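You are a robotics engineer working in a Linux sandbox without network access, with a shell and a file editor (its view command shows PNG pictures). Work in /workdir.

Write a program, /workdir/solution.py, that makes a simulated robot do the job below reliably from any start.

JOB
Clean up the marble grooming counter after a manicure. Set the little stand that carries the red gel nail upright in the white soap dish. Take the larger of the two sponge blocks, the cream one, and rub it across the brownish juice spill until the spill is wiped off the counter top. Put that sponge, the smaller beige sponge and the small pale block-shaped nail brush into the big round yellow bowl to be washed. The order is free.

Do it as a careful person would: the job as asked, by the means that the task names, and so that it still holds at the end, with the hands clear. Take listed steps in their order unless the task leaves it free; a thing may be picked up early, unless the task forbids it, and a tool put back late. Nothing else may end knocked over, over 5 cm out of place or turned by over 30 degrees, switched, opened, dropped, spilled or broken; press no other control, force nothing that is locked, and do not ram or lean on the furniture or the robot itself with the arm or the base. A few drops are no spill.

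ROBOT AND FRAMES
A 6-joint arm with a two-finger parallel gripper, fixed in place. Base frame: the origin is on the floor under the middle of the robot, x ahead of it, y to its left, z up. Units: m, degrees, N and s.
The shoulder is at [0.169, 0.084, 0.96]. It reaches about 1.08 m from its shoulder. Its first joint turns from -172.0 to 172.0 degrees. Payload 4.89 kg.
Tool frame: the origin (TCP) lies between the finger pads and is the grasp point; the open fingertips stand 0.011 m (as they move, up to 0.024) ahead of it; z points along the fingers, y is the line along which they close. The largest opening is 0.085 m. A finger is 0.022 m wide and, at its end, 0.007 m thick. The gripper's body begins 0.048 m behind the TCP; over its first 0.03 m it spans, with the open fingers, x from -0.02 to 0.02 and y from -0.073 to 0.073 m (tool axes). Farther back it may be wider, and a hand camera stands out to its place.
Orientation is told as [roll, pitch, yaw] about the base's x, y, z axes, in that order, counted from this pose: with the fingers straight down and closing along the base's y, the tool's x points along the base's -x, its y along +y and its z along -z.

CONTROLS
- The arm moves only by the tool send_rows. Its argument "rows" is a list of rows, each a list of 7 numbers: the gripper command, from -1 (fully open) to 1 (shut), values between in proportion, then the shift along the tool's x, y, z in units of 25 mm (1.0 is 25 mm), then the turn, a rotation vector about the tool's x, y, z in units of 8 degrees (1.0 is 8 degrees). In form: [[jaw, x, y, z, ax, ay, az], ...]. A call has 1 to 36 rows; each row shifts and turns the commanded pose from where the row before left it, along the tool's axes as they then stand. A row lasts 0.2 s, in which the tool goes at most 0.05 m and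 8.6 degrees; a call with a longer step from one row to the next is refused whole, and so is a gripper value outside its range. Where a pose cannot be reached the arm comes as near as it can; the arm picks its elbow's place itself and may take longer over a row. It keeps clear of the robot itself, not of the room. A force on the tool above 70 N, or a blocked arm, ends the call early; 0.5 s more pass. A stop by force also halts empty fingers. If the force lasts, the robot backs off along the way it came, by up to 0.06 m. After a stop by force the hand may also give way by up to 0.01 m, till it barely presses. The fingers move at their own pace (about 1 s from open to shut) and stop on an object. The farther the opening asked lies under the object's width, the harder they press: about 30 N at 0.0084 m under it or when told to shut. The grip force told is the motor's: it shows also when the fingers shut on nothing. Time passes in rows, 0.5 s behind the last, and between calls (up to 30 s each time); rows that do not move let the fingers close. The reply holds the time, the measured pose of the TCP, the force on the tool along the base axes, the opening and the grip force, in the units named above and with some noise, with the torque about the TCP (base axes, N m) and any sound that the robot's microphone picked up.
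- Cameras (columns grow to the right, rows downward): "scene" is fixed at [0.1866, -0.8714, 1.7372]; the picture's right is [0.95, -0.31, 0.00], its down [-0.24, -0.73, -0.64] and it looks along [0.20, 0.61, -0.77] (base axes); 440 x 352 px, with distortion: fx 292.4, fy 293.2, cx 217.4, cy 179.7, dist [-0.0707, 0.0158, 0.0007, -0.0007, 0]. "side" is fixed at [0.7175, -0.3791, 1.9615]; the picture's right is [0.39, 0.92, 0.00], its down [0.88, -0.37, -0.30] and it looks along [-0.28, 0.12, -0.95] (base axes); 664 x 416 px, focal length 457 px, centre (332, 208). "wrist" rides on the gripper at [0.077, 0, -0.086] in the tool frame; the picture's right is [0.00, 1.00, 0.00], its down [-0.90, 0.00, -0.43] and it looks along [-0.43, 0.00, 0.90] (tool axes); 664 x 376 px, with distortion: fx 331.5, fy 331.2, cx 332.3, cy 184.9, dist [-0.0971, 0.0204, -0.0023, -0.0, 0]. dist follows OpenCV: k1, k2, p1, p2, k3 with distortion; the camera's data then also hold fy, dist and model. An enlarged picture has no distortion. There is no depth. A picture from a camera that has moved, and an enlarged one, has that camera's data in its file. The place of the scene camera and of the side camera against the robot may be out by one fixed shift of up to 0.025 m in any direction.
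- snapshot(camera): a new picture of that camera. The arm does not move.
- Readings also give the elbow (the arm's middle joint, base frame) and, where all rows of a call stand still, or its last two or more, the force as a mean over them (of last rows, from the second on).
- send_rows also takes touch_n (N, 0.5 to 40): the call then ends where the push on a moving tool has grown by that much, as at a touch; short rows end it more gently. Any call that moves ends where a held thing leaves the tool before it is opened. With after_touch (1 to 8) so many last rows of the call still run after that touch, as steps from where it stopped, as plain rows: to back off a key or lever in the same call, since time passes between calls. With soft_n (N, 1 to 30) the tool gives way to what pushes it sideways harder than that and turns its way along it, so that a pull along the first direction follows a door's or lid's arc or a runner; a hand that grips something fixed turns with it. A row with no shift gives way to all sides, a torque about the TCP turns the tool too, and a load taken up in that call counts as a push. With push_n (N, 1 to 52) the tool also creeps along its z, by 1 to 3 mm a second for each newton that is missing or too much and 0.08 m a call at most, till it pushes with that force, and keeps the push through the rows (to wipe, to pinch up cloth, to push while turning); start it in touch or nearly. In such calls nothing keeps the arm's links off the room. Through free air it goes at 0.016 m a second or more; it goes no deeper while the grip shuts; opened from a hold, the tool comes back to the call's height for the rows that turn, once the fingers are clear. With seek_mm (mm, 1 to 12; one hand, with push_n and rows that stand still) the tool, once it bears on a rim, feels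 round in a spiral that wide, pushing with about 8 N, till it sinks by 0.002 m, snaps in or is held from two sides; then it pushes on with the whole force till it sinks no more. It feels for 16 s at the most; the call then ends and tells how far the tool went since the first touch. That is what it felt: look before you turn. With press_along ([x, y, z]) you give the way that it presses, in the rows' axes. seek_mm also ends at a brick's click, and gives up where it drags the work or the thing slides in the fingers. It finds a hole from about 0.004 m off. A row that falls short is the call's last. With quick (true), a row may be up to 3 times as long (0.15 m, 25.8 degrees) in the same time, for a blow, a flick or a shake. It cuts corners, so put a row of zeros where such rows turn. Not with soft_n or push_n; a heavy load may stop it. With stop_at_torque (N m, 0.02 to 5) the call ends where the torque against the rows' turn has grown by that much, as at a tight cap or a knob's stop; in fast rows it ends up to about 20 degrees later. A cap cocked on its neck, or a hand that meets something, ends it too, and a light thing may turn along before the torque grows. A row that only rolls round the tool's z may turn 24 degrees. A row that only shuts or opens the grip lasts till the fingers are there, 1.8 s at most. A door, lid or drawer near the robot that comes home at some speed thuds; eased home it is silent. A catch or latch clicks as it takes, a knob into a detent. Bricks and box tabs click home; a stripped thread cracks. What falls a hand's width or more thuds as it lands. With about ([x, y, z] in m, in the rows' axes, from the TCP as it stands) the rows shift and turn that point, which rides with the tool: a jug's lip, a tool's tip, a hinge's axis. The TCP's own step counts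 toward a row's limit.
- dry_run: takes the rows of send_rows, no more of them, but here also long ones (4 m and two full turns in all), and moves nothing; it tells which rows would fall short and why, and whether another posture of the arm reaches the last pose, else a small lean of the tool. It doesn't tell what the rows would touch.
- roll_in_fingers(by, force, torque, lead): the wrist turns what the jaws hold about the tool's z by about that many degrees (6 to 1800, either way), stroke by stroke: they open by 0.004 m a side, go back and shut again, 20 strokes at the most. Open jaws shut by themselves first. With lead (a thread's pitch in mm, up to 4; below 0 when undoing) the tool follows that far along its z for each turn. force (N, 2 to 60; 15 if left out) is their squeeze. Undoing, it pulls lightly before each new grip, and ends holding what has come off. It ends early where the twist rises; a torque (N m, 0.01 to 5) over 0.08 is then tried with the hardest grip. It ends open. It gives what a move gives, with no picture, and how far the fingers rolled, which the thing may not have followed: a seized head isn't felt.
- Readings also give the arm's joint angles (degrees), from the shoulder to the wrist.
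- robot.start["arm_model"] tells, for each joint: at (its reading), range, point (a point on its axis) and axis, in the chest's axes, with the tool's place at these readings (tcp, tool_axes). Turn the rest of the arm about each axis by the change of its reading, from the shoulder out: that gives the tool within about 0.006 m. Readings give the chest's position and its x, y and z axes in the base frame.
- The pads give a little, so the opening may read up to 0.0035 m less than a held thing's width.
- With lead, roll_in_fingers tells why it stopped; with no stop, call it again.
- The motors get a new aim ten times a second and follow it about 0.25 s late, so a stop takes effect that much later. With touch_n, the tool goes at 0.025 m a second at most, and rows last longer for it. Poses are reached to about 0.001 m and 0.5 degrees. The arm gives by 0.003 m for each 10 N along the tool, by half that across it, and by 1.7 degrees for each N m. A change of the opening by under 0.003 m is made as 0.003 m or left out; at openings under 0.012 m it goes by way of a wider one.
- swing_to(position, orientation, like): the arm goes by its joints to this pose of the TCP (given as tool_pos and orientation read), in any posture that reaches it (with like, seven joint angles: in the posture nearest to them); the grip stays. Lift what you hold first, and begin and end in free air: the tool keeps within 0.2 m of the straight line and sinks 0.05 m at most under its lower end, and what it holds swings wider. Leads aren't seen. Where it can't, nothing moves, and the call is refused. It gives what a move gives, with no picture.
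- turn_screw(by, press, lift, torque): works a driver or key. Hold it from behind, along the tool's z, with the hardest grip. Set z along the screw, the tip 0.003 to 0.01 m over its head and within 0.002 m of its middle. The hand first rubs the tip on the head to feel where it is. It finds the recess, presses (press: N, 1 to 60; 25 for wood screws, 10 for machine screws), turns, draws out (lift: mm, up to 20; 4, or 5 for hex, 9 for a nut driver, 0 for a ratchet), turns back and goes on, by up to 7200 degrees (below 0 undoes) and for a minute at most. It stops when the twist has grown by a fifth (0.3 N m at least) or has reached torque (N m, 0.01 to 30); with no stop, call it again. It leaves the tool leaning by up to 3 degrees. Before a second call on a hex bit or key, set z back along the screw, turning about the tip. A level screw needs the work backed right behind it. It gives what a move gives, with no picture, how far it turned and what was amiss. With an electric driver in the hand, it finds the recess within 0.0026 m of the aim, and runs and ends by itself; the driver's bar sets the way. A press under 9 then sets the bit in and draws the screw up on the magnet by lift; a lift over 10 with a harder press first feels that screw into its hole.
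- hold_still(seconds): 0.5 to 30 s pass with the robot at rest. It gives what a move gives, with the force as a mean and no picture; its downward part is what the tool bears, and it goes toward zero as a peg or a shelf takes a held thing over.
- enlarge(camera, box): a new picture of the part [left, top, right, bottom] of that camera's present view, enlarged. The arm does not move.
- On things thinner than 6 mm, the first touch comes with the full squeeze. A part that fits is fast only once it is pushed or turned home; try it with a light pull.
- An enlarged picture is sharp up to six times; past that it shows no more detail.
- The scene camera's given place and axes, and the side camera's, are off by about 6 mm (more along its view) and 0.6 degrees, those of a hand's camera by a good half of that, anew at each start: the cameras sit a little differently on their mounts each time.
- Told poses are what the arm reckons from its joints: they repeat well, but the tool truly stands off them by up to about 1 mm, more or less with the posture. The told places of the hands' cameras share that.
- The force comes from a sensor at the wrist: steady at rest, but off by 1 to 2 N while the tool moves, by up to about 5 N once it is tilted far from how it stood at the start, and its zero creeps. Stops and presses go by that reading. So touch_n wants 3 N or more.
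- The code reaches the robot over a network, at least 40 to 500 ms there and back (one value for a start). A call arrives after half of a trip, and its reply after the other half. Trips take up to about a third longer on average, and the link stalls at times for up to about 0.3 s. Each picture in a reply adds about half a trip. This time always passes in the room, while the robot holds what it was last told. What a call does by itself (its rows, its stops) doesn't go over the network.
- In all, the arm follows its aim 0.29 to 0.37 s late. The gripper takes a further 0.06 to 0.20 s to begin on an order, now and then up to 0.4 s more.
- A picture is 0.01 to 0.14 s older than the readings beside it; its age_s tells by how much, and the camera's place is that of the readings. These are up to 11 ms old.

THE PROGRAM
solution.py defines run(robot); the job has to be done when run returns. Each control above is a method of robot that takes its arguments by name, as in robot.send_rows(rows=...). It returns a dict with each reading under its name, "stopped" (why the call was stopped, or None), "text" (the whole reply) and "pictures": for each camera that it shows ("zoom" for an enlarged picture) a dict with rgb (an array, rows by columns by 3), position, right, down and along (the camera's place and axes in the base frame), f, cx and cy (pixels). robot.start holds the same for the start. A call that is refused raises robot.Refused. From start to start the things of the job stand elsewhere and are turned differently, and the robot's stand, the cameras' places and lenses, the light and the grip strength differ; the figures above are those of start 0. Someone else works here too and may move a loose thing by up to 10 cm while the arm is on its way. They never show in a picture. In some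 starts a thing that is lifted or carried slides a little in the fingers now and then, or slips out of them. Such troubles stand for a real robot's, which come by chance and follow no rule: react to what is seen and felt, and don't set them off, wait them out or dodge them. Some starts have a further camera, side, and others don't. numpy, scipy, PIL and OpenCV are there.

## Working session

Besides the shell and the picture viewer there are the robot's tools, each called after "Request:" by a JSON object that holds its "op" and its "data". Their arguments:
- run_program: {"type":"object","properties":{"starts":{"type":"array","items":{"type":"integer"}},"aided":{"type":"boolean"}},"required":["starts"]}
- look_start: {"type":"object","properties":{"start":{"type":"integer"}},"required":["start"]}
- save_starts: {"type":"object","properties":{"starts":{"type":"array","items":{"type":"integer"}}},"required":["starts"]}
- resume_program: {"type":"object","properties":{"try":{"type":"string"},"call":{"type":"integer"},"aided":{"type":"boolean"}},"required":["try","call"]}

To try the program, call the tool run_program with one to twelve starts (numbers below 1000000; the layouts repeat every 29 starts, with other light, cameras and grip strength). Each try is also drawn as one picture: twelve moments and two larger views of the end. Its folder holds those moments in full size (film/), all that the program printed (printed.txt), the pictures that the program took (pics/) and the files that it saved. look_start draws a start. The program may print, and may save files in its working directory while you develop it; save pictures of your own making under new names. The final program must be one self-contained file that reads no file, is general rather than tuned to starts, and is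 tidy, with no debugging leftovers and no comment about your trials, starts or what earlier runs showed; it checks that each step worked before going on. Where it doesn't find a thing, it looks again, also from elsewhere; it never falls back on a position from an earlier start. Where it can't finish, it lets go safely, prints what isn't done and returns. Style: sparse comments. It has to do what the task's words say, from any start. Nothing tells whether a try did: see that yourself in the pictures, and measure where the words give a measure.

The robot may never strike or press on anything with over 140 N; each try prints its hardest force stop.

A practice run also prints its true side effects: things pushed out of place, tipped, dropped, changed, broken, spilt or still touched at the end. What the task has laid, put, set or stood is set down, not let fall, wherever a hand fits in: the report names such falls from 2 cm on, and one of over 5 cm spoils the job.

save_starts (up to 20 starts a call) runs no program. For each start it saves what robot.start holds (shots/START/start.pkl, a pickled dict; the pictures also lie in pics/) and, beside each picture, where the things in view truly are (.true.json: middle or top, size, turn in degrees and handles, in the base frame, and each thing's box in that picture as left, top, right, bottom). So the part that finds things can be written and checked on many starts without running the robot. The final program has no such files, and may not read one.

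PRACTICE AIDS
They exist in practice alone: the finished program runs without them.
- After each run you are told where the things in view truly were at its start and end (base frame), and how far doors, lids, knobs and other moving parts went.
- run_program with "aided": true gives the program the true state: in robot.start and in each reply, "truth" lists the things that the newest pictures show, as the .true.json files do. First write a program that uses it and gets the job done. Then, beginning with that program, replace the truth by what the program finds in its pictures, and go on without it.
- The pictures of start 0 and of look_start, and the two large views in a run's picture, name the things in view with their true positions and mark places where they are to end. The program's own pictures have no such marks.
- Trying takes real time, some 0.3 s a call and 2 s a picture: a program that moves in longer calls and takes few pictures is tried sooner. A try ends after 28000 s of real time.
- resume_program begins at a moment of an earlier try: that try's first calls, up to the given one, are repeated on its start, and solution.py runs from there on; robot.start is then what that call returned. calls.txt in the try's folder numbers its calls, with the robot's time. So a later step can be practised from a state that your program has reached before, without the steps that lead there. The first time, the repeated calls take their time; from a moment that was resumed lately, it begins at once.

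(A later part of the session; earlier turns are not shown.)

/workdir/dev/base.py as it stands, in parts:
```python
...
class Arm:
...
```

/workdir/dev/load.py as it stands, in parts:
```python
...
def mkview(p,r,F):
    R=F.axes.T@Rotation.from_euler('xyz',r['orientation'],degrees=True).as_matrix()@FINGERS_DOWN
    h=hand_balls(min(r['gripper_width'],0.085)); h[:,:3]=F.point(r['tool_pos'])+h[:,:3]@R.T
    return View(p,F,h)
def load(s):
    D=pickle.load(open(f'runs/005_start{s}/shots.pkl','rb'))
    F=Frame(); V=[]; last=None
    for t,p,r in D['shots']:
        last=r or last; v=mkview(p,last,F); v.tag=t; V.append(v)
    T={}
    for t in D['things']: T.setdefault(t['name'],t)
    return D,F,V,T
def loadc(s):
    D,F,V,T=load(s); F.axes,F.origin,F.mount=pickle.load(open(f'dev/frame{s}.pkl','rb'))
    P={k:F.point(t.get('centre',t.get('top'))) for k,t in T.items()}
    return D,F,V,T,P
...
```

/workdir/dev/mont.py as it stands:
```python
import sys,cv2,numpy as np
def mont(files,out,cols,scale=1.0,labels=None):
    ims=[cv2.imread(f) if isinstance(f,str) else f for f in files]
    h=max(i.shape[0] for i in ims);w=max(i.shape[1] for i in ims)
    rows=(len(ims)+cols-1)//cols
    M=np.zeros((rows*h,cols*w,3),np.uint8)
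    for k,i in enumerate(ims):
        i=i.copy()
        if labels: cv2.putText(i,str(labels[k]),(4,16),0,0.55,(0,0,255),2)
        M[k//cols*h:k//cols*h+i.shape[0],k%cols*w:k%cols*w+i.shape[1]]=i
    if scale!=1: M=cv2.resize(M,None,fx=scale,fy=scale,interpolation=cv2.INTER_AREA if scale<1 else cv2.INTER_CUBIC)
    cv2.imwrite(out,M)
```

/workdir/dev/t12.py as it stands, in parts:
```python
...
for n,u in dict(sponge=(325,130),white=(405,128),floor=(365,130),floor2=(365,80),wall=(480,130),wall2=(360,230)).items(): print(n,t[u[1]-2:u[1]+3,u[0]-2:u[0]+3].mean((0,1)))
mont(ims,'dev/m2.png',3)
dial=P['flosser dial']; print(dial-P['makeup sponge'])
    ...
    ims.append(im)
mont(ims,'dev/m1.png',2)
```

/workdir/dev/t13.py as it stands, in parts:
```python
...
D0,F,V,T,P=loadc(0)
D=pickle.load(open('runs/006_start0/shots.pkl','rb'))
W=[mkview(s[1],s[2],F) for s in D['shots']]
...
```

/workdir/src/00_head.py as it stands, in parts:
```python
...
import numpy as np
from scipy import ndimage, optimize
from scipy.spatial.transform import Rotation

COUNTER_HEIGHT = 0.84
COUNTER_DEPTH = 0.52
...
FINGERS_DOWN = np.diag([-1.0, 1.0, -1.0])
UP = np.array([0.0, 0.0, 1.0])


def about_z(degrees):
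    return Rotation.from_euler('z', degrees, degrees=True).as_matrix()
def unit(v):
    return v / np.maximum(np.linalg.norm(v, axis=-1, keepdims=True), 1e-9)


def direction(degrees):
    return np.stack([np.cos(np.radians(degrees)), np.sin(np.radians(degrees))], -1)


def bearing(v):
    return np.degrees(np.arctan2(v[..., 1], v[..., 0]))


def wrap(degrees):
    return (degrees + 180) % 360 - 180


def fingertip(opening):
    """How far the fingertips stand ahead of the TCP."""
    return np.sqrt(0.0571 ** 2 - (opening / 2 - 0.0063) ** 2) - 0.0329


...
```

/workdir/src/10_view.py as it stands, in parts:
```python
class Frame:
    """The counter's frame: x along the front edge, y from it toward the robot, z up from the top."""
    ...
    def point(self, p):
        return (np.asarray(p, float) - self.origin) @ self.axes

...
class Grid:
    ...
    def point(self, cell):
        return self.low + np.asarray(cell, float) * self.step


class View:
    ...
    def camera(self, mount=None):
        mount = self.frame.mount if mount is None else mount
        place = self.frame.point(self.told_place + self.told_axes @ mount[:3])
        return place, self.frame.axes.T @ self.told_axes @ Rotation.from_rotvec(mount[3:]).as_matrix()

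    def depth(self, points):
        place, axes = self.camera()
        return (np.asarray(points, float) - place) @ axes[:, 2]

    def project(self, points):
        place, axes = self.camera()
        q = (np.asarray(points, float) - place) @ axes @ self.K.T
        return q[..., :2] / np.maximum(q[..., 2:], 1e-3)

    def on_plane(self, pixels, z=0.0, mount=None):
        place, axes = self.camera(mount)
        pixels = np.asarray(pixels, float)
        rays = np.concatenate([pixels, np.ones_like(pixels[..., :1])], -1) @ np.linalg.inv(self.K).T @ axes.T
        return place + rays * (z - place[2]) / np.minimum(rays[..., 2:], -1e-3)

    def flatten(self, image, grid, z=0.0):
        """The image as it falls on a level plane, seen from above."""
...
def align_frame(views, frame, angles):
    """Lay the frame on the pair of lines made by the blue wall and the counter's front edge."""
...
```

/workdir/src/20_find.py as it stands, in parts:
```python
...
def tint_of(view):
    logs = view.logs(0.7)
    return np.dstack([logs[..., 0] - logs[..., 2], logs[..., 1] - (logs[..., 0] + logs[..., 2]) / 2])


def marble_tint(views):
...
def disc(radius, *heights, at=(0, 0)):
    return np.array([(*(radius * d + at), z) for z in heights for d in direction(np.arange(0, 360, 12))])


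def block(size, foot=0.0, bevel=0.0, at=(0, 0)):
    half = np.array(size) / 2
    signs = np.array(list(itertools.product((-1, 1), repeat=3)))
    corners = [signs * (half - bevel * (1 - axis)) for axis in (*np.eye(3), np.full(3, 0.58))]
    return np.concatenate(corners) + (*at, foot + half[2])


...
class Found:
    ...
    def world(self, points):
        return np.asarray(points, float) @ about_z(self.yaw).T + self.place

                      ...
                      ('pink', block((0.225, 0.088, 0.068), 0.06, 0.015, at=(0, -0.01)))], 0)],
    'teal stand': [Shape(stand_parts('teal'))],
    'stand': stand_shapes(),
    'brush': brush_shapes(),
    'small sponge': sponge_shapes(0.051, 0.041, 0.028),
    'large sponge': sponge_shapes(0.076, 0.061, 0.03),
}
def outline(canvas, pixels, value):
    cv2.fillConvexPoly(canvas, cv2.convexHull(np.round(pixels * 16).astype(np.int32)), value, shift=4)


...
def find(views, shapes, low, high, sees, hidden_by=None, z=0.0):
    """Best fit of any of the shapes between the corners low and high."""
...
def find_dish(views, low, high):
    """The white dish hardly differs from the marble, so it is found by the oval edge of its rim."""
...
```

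```bash
cd /workdir && cat > dev/t14.py <<'E'
exec(open('dev/load.py').read())
import json
for s in range(20):
    st=pickle.load(open(f'shots/{s}/start.pkl','rb'))
    ts=sum([(lambda d:d if isinstance(d,list) else d['things'])(json.load(open(f))) for f in glob.glob(f'shots/{s}/pics/*.true.json')],[])
    ms=[t['centre'] for t in ts if t['name']=='makeup sponge']
    out=[]
    for cams in (['scene'],['wrist'],['scene','wrist']):
        F=Frame(); vs=[mkview(st['pictures'][c],st,F) for c in cams]
        sc=align_frame(vs,F,np.arange(0,360,1.0))
        out.append(f"{bearing(F.axes[:,0]):6.1f} {F.point(ms[0])[1]+.125 if ms else 9:6.3f} {sc:7.0f}")
    print(s,' | '.join(out))
E
python dev/t14.py
```

```text
0   45.0  0.013   29822 |   45.0  0.005    6183 |   45.0  0.013   51872
1  -95.0  0.006    3945 |   45.0 -0.007    8836 |   45.0 -0.007   20439
2   45.0  0.007   18508 |   45.0  0.007    4297 |   45.0  0.007   45761
3   45.0  0.045   14984 |   45.0  0.005   14564 |   45.0  0.005   25479
4   45.0  0.027   23874 |   45.0  0.003   14124 |   43.0  0.020   41622
5   45.0 -0.001   51422 |   45.0  0.011   11285 |   45.0  0.003   75140
6 -119.0 -0.105   10683 |   45.0  0.009   30701 |   45.0  0.009   60444
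7   44.0  0.112   22265 |   46.0 -0.003    5671 |   45.0  0.013   24472
8   45.0 -0.004   42507 |   44.0 -0.001    6120 |   45.0 -0.004   78556
9   44.0  0.035   25623 |   45.0 -0.004   18648 |   45.0 -0.004   31184
10   45.0  0.009   27073 |   44.0 -0.000   10806 |   45.0  0.005   61104
11   45.0 -0.007   34565 |   45.0  0.009    8587 |   46.0 -0.001   49315
12   45.0  0.006   33960 |   46.0 -0.002    9325 |   45.0  0.002   74228
13   45.0 -0.003   22611 |   46.0 -0.003    6369 |   45.0 -0.003   45690
14   45.0  0.029   20764 |   44.0 -0.004   10705 |   46.0  0.027   35796
15   45.0  0.027   18468 |   45.0 -0.005   23540 |   45.0 -0.005   41844
16   45.0 -0.013   44745 |   45.0 -0.005   19409 |   44.0 -0.011   66231
17   46.0 -0.008   45331 |   45.0 -0.005    8196 |   45.0 -0.009   75429
18   44.0  0.009   24407 |   45.0  0.003   17083 |   45.0  0.011   72340
19   44.0  0.038   27812 |   45.0  0.007   27218 |   45.0  0.007   39988
```

```bash
cd /workdir && cat dev/base.py > solution.py && cat >> solution.py <<'E'
def run(robot):
    a=Arm(robot)
    for way in ([(a.p+[0.05,0,-.05],a.R)],[(a.p+[0.9,0,0],a.R)],[(a.p+[0,0,.2],a.R)]):
        rows=a.rows(way,step=.2)
        r=robot.dry_run(rows=rows)
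        print({k:v for k,v in r.items() if k not in ('pictures','truth') and v is not None})
E
```

```text
(no output)
```

Request:
{"op": "run_program", "data": {"starts": [18], "aided": true}}

```text
start 18: the program ran to its end; ended at 1 s after 3 calls; force stops 0; side effects: none; picture: runs/007_start18/film.png
truly, at the start (base frame, m): gel nail stand middle [0.538, -0.114, 0.856], turned -3.0 degrees; soap dish top [0.127, -0.452, 0.845], turned -45.0 degrees; face sponge middle [0.425, -0.636, 0.855]; spinbowl top [0.643, -0.007, 0.844], turned -45.0 degrees; makeup sponge middle [0.389, -0.247, 0.854]; nail brush middle [0.422, -0.362, 0.846], turned -73.0 degrees; flosser wand middle [0.435, -0.463, 1.056], turned -135.0 degrees; soap dish middle [0.127, -0.452, 0.863], turned -45.0 degrees
truly, at the end (base frame, m): gel nail stand middle [0.538, -0.114, 0.856], turned -3.0 degrees; soap dish top [0.127, -0.452, 0.845], turned -45.0 degrees; face sponge middle [0.425, -0.636, 0.855]; spinbowl top [0.643, -0.007, 0.844], turned -45.0 degrees; makeup sponge middle [0.389, -0.247, 0.854]; nail brush middle [0.422, -0.362, 0.846], turned -73.0 degrees; flosser wand middle [0.435, -0.463, 1.056], turned -135.0 degrees; soap dish middle [0.127, -0.452, 0.863], turned -45.0 degrees
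{'text': 'every row is in reach', 'every row is in reach': ''}
{'text': 'would fall short: row 3, 4, 5 (row 3: joint 3 at its end (1 is at the shoulder); short by 0.049 m and 0.0 degrees; no clear posture reaches the last pose from here)', 'would fall short': 'row 3, 4, 5 (row 3: joint 3 at its end (1 is at the shoulder); short by 0.049 m and 0.0 degrees; no clear posture reaches the last pose from here)'}
{'text': "would fall short: row 1 (row 1: the arm would meet the robot's body; short by 0.199 m and 0.0 degrees; no clear posture reaches the last pose from here; it does with the tool turned by [-15.0, 0.0, 0.0] degrees about the base axes)", 'would fall short': "row 1 (row 1: the arm would meet the robot's body; short by 0.199 m and 0.0 degrees; no clear posture reaches the last pose from here; it does with the tool turned by [-15.0, 0.0, 0.0] degrees about the base axes)"}
```

```bash
cd /workdir && python - <<'E'
s=open('src/00_head.py').read()
s=s.replace("from scipy import ndimage, optimize\n","from scipy import ndimage, optimize\nfrom scipy.sparse.csgraph import dijkstra\nfrom scipy.spatial import ConvexHull\n")
s=s.replace("UP = np.array([0.0, 0.0, 1.0])\n","UP = np.array([0.0, 0.0, 1.0])\nHAND_CAMERA = np.array([0.077, 0.0, -0.086])\nSHOULDER = np.array([0.06, 0.0, 0.96])\n")
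s=s.replace('''def fingertip(opening):''','''def combinations(*values):
    return np.array(list(itertools.product(*values)), float)


def fingertip(opening):''')
open('src/00_head.py','w').write(s)
E
cat > src/30_world.py <<'E'
class Solid:
    """A convex body, which may have a convex hollow."""

    def __init__(self, points, hollow=None):
        self.points, self.low, self.high = points, points.min(0), points.max(0)
        self.faces, self.hollow = (None if p is None else np.unique(ConvexHull(p).equations.round(5), axis=0)
                                   for p in (points, hollow))

    def gap(self, points):
        gap = (points @ self.faces[:, :3].T + self.faces[:, 3]).max(-1)
        if self.hollow is None:
            return gap
        return np.maximum(gap, -(points @ self.hollow[:, :3].T + self.hollow[:, 3]).max(-1))


def box(low, high, bevel=0.0):
    low, high = np.array(low, float), np.array(high, float)
    return block(high - low, low[2], bevel, at=(low + high)[:2] / 2)


def tube(radius, *points):
    return np.concatenate([block([2 * radius] * 3, -radius, radius / 2) + point for point in points])


# The bodies that belong to each mark or thing, in its own frame.
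BODIES = {
    'flosser': [box((-0.056, -0.13, -0.02), (0.056, -0.009, 0.18), 0.012), box((-0.014, -0.01, 0.036), (0.014, 0.016, 0.064)),
                box((-0.048, -0.048, 0.11), (-0.012, -0.006, 0.28)), tube(0.007, (-0.03, -0.02, 0.275), (-0.03, 0.033, 0.25)),
                tube(0.006, (-0.058, -0.089, 0.04), (-0.09, -0.089, 0.026), (-0.115, -0.077, 0), (-0.13, -0.055, 0)),
                tube(0.006, (-0.13, -0.055, 0), (-0.128, -0.032, 0), (-0.123, -0.02, 0.048), (-0.107, -0.021, 0.11)),
                tube(0.006, (-0.107, -0.021, 0.11), (-0.073, -0.032, 0.184), (-0.045, -0.032, 0.2)),
                box((-0.125, -0.22, 0.07), (-0.075, -0.175, 0.16)), box((-0.9, -0.3, 0), (-0.6, 0.5, 1))],
    'lamp': [box((-0.07, -0.096, -0.02), (0.13, 0.046, 0.09), 0.01), box((-0.06, 0.03, 0), (0.12, 0.116, 0.009)),
             disc(0.012, 0.085, 0.097)],
    'heater': [box((-0.121, -0.056, -0.02), (0.121, 0.056, 0.062), 0.01), box((-0.115, -0.056, 0.05), (0.115, 0.042, 0.13), 0.01),
               box((-0.069, 0.05, 0.012), (-0.049, 0.078, 0.034)), box((0.14, -0.2, 0), (0.5, 0.11, 1))],
}
HOLLOWS = {
    'bowl': np.concatenate([disc(0.067, 0.004), disc(0.1265, 0.2)]),
    'dish': np.concatenate([disc(1, 0.005) * (0.037, 0.027, 1), disc(1, 0.12) * (0.083, 0.066, 1)]),
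}
WALL = [Solid(box((-1.5, -1, 0), (1.5, y, 1.5))) if not z else Solid(box((-1.5, -1, z), (1.5, y, 1.5)))
        for y, z in ((-COUNTER_DEPTH, 0), (-0.508, 0.08), (-0.48, 0.24), (-0.39, 0.42))]
UNSURVEYED = [Solid(box(low, high)) for low, high in (
    ((-1.5, -1, 0), (1.5, 0, 0.27)), ((-1.5, -1, 0), (1.5, -0.24, 1.5)), ((-1.5, -1, 0), (-0.43, 0.5, 1.5)))]


def bodies_of(name, thing):
    if name in BODIES:
        return [Solid(thing.world(points)) for points in BODIES[name]]
    if name in HOLLOWS:
        return [Solid(thing.points, thing.world(HOLLOWS[name]))]
    return [Solid(thing.world(points)) for _, points in thing.shape.parts]


def tool_axes(poses):
    """A pose is x, y, z, yaw, pitch and roll in the counter's frame."""
    return Rotation.from_euler('ZYX', np.asarray(poses)[..., 3:], degrees=True).as_matrix() @ FINGERS_DOWN


def carried(poses, balls):
    """The balls of the tool frame at each pose."""
    places = balls[:, :3] @ tool_axes(poses).swapaxes(-1, -2) + poses[..., None, :3]
    return np.concatenate([places, np.broadcast_to(balls[:, 3:], (*places.shape[:-1], 1))], -1)


def shifted(poses, by):
    return poses + np.concatenate([by, np.zeros_like(by)], -1)


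def backed(poses, distance):
    return shifted(poses, -distance * tool_axes(poses)[..., 2])


def between(way, step, turn):
    poses = [way[0]]
    for a, b in zip(way, way[1:]):
        count = max(np.linalg.norm((b - a)[:3]) / step, abs(b - a)[3:].sum() / turn, 1)
        poses.extend(np.linspace(a, b, int(np.ceil(count)) + 1)[1:])
    return np.array(poses)


def posture(frame, poses):
    """Whether the arm reaches each pose in its elbow-up posture, and balls that cover its wrist and forearm."""
    axes = frame.axes @ tool_axes(poses)
    along = axes[..., 2]
    wrist = frame.origin + poses[:, :3] @ frame.axes.T - 0.242 * along - SHOULDER
    out = np.linalg.norm(wrist[:, :2], axis=1)
    first = bearing(wrist) - np.degrees(np.arcsin(0.134 / np.maximum(out, 0.135)))
    ahead, aside = (np.pad(direction(first + turn), ((0, 0), (0, 1))) for turn in (0, 90))
    fifth = unit(np.cross(aside, along))
    fourth = wrist + 0.1 * fifth - 0.127 * aside
    span = np.linalg.norm(fourth, axis=1)
    bend = np.degrees(np.arccos(np.clip((span ** 2 - 0.425 ** 2 - 0.392 ** 2) / (2 * 0.425 * 0.392), -1, 1)))
    lift = np.arctan2(fourth[:, 2], (fourth * ahead).sum(1))
    lift += np.arccos(np.clip((span ** 2 + 0.425 ** 2 - 0.392 ** 2) / (2 * 0.425 * span), -1, 1))
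    elbow = 0.425 * (np.cos(lift)[:, None] * ahead + np.sin(lift)[:, None] * UP)
    level = first - poses[:, 3] - bearing(frame.axes[:, 0])
    last = np.degrees(np.arctan2((np.cross(fifth, axes[..., 0]) * along).sum(1), (fifth * axes[..., 0]).sum(1)))
    last = level + wrap(last - level)
    reached = (out > 0.22) & (bend > 22) & (bend < 148) & (abs(last) < 165) & (abs(first) < 165)
    places = [wrist + d * along for d in (0.01, -0.015)] + [wrist + d * fifth for d in (0.05, 0.1)]
    places += [fourth + d * aside for d in (0.14, 0.065)] + [fourth + d * (elbow - fourth) for d in (0, 0.15, 0.3, 0.5)]
    places = frame.point(np.stack(places, 1) + SHOULDER)
    return reached, np.concatenate([places, np.full((*places.shape[:2], 1), 0.046)], -1)


class World:
    """What has been found on the counter, and the room that it leaves."""

    def __init__(self, frame):
        self.frame, self.things = frame, {}
        self.bodies = {'wall': WALL, 'unsurveyed': UNSURVEYED}

    def put(self, name, thing):
        self.things[name], self.bodies[name] = thing, bodies_of(name, thing)

    def solids(self, but=()):
        return [solid for name, solids in self.bodies.items() if name not in but for solid in solids]

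    def gaps(self, balls, but=(), enough=0.03):
        """The least gap of each row of balls to the bodies, not counting the counter itself."""
        places, radii = balls[..., :3].reshape(-1, 3), balls[..., 3].ravel()
        gaps = np.full(len(places), enough)
        low, high = (places + sign * (radii[:, None] + enough) for sign in (-1, 1))
        least, most = low.min(0), high.max(0)
        for solid in self.solids(but):
            if (most > solid.low).all() and (least < solid.high).all():
                near = np.flatnonzero(((high > solid.low) & (low < solid.high)).all(1))
                gaps[near] = np.minimum(gaps[near], solid.gap(places[near]) - radii[near])
        return gaps.reshape(balls.shape[:-1]).min(-1)

    def room(self, poses, hand, but=(), top=True):
        """The clearance of hand and arm at each pose; -1 where the pose is out of reach."""
        reached, arm = posture(self.frame, poses)
        room = np.full(len(poses), -1.0)
        if reached.any():
            balls = np.concatenate([carried(poses[reached], hand), arm[reached]], 1)
            above = balls[..., 2] - balls[..., 3] + (0 if top else 0.03 * (balls[..., 3] < 0.004))
            room[reached] = np.minimum(self.gaps(balls, but), above.min(1))
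        return room

    def in_sight(self, eyes, points, but=()):
        eyes, points = np.broadcast_arrays(eyes, points)
        line = points[..., None, :] + np.linspace(0, 0.85, 36)[:, None] ** 1.5 * (eyes - points)[..., None, :]
        return self.gaps(np.concatenate([line, 0 * line[..., :1]], -1), (*but, 'unsurveyed'), 0.001) > 0

    def route(self, start, goal, hand, keep_low=False):
        """Ways from start to goal through a lattice of free poses, the cheapest first."""
        ends = np.array([start, goal])
        spots = [*ends[:, :2], ends[:, :2].mean(0)] + [(x, y) for x in ends[:, 0] for y in (-0.07, -0.16)]
        turns = np.unique([*ends[:, 3:], *(ends[:, 3:] * (1, 0, 0))], axis=0)
        heights = {0.07, 0.1, 0.13, 0.17, 0.22, 0.28, 0.34, *ends[:, 2]}
        nodes = np.array([(*spot, z, *turn) for spot in spots for z in heights for turn in turns])
        nodes = np.concatenate([ends, backed(ends, 0.04), nodes])
        margin = 0.018
        need = np.minimum(self.room(nodes, hand) - 0.003, margin)
        nodes, need = (a[(need >= margin) | (np.arange(len(need)) < 4)] for a in (nodes, need))
        steps = nodes[:, None] - nodes
        cost = np.linalg.norm(steps[..., :3], axis=-1) + 0.001 * abs(steps[..., 3:]).sum(-1)
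        cost = 0.03 + cost * (1 + 6 * keep_low * (nodes[:, None, 2] + nodes[:, 2]))
        cost[need < min(need[0], 0)] = cost[:, need < min(need[0], 0)] = np.inf
        free = set()
        for _ in range(300):
            lengths, before = dijkstra(cost, indices=0, return_predecessors=True)
            if np.isinf(lengths[1]):
                return
            path = [1]
            while path[0]:
                path.insert(0, before[path[0]])
            for a, b in zip(path, path[1:]):
                if (a, b) not in free:
                    poses = between(nodes[[a, b]], 0.015, 6)
                    from_ends = [np.linalg.norm(poses[:, :3] - nodes[i, :3], axis=1) for i in (a, b)]
                    wanted = np.minimum(margin, np.minimum(need[a] + 0.05 * from_ends[0], need[b] + 0.05 * from_ends[1]))
                    if (self.room(poses, hand) < wanted)[1:].any():
                        cost[a, b] = np.inf
                        break
                    free.add((a, b))
            else:
                yield nodes[path]
                cost[path[:-1], path[1:]] += 0.3


def find_clutter(views, world, low, high):
    """Bodies for all other coloured things: the space that looks coloured from every side."""
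    grid, levels = Grid(low, high, 0.01), np.arange(0.005, 0.125, 0.01)
    coloured, bare = np.zeros((2, len(levels), *grid.size[::-1]))
    for view in views:
        warm, green = np.moveaxis(tint_of(view) - world.frame.marble, -1, 0)
        vivid = ((green < -0.08) | (warm < -0.3) | (green > 0.08 + 0.5 * warm.clip(0))).astype(np.uint8)
        vivid = cv2.morphologyEx(cv2.morphologyEx(vivid, cv2.MORPH_OPEN, np.ones((3, 3))), cv2.MORPH_CLOSE, np.ones((9, 9)))
        known = view.valid * (view.rgb.max(-1) > 35)
        for solid in world.solids():
            if solid.high[2] < 0.3 and view.depth(solid.points).min() > 0.02:
                outline(known, view.project(solid.points), 0)
        pixels = np.dstack(np.meshgrid(*(np.arange(n) for n in known.shape[::-1])))
        known[view.on_plane(pixels)[..., 1] < 0.01 - COUNTER_DEPTH] = 0
        maps = np.dstack([vivid * known, (1 - cv2.dilate(vivid, np.ones((5, 5)))) * known])
        for i, z in enumerate(levels):
            flat = view.flatten(maps, grid, z)
            coloured[i] += flat[..., 0]
            bare[i] += flat[..., 1]
    filled = (coloured >= 2) & (bare <= 0.2 * coloured - 0.3)
    labels = ndimage.label(filled)[0]
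    cells = np.argwhere(filled & np.isin(labels, labels[:4]))
    groups = np.column_stack([labels[tuple(cells.T)], cells[:, 1:] // 4])
    solids = []
    for group in np.unique(groups, axis=0):
        part = cells[(groups == group).all(1)]
        if len(part) > 3:
            points = np.column_stack([grid.point(part[:, :0:-1]), levels[part[:, 0]]])
            points = np.concatenate([points, points * (1, 1, 0)])
            solids.append(Solid((points[:, None] + 0.005 * combinations(*[(-1, 1)] * 3)).reshape(-1, 3)))
    return solids
E
cat > dev/t15.py <<'E'
exec(open('dev/load.py').read())
D0,F,V,T,P=loadc(0)
D=pickle.load(open('runs/006_start0/shots.pkl','rb'))
def pose_of(r):
    ang=Rotation.from_matrix(F.axes.T@Rotation.from_euler('xyz',r['orientation'],degrees=True).as_matrix()).as_euler('ZYX',degrees=True)
    j=r['joint angles']; lv=j[0]-j[-1]-bearing(F.axes[:,0]); ang[0]=lv+wrap(ang[0]-lv); return np.r_[F.point(r['tool_pos']),ang]
for r in [s[2] for s in D['shots']][5:9]+[s[2] for s in D0['shots'] if s[2]][3:10]:
    p=pose_of(r); ok,b=posture(F,p[None]); el=b[0,6,:3]+2*(b[0,9,:3]-b[0,6,:3])
    print(p.round(2),ok,(el-F.point(r['elbow'])).round(3),r['joint angles'])
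def mkworld(s):
    D,F,V,T,P=loadc(s); S=V[:10]; F.marble=marble_tint(S); W=World(F); del W.bodies['unsurveyed']
    def sees(v,p):
        u=v.project(p); return 5<u[0]<659 and 5<u[1]<371 and v.valid[int(u[1]),int(u[0])] and np.hypot(*(p-v.camera()[0])[:2])<0.5 and W.in_sight(v.camera()[0],p)
    for n in ['bowl','flosser','lamp','heater','teal stand','stand','brush','small sponge','large sponge']:
        f=find(S,SHAPES[n][:1],(-.6,-.5),(.85,0),sees,W.things.get('bowl'))
        if f and f.score>.4: W.put(n,f)
        else: print(s,n,'missing',f and f.score)
    W.put('dish',find_dish(S,(-.6,-.45),(.8,-.04)))
    t0=time.time(); W.bodies['clutter']=find_clutter(S,W,(-.6,-.5),(.95,0)); print(len(W.bodies['clutter']),time.time()-t0)
    return W,V
ims=[]
for s in (0,10,14):
    W,V=mkworld(s)
    g=Grid((-.6,-.55),(1,.02),.002); im=np.zeros((*g.size[::-1],3),np.uint8)
    for so in sorted(W.solids(),key=lambda s:s.high[2]):
        if so.high[2]<.3: outline(im,(so.points[:,:2]-g.low)/g.step,cv2.applyColorMap(np.uint8([[min(255,so.high[2]/.15*255)]]),cv2.COLORMAP_JET)[0,0].tolist())
    ims.append(im[::-1])
    if s==10:
        ov=[]
        for v in (V[3],V[4],V[6],V[8]):
            im=v.rgb[...,::-1].copy()
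            for so in W.solids():
                if so.high[2]<.3 and v.depth(so.points).min()>.02: cv2.polylines(im,[cv2.convexHull((v.project(so.points)*16).astype(np.int32))],True,(0,255,0),1,cv2.LINE_AA,4)
            ov.append(im)
        mont(ov,'dev/m2.png',2)
mont(ims,'dev/m1.png',1)
E
python dev/t15.py
```

```text
[   0.11   -0.12    0.1  -159.68   -0.1     0.1 ] [ True] [-0.007  0.001 -0.   ] [-52.9, 13.7, 0.0, 105.4, 119.3, 90.0, 61.6]
[ 0.45 -0.17  0.2  -0.38 -0.1   0.  ] [ True] [-0.007 -0.002 -0.   ] [-21.5, 31.9, 0.0, 63.7, 95.7, 89.9, -66.3]
[-0.15 -0.38  0.25 -4.78  0.1  -0.3 ] [False] [-0.006  0.004  0.003] [-67.4, 62.5, 0.0, 1.1, 63.9, 90.0, -107.8]
[-0.15 -0.42  0.03 -4.78  0.    0.3 ] [ True] [-0.007  0.003  0.   ] [-66.4, 63.4, 0.0, 32.6, 95.7, 90.1, -106.8]
[ -0.2   -0.09   0.36 -90.18   0.3    0.2 ] [ True] [-0.005  0.005  0.   ] [-82.9, 11.1, 0.0, 68.8, 79.6, 90.0, -37.9]
[  -0.14   -0.26    0.37 -128.68    9.2     0.2 ] [False] [-0.007  0.003 -0.001] [-71.3, 49.7, 0.0, 4.4, 45.1, 87.9, 12.1]
[  0.11  -0.23   0.34 -90.08  21.8    0.1 ] [False] [-0.008  0.001  0.001] [-50.7, 52.7, 0.0, 2.0, 33.1, 92.1, -5.4]
[  0.1   -0.23   0.34 -90.18  21.8    0.1 ] [False] [-0.007  0.002  0.003] [-50.8, 52.7, 0.0, 2.1, 33.1, 92.1, -5.4]
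[  0.2   -0.24   0.34 -53.18  17.6    5.8 ] [False] [-0.008  0.001  0.001] [-42.0, 51.4, 0.0, 5.5, 39.0, 94.9, -32.3]
[   0.6    -0.1     0.26 -110.18   10.1     0.  ] [ True] [-0.006 -0.004  0.   ] [-11.6, 45.4, 0.0, 30.7, 70.1, 81.9, 52.9]
[  0.36  -0.02   0.33 -90.18   0.1    0.4 ] [ True] [-0.007 -0.002  0.   ] [-25.4, 6.2, 0.0, 79.0, 85.2, 89.6, 19.6]
0 heater missing 0.28185197710990906
79 0.26932334899902344
57 0.26348352432250977
65 0.2634704113006592
```

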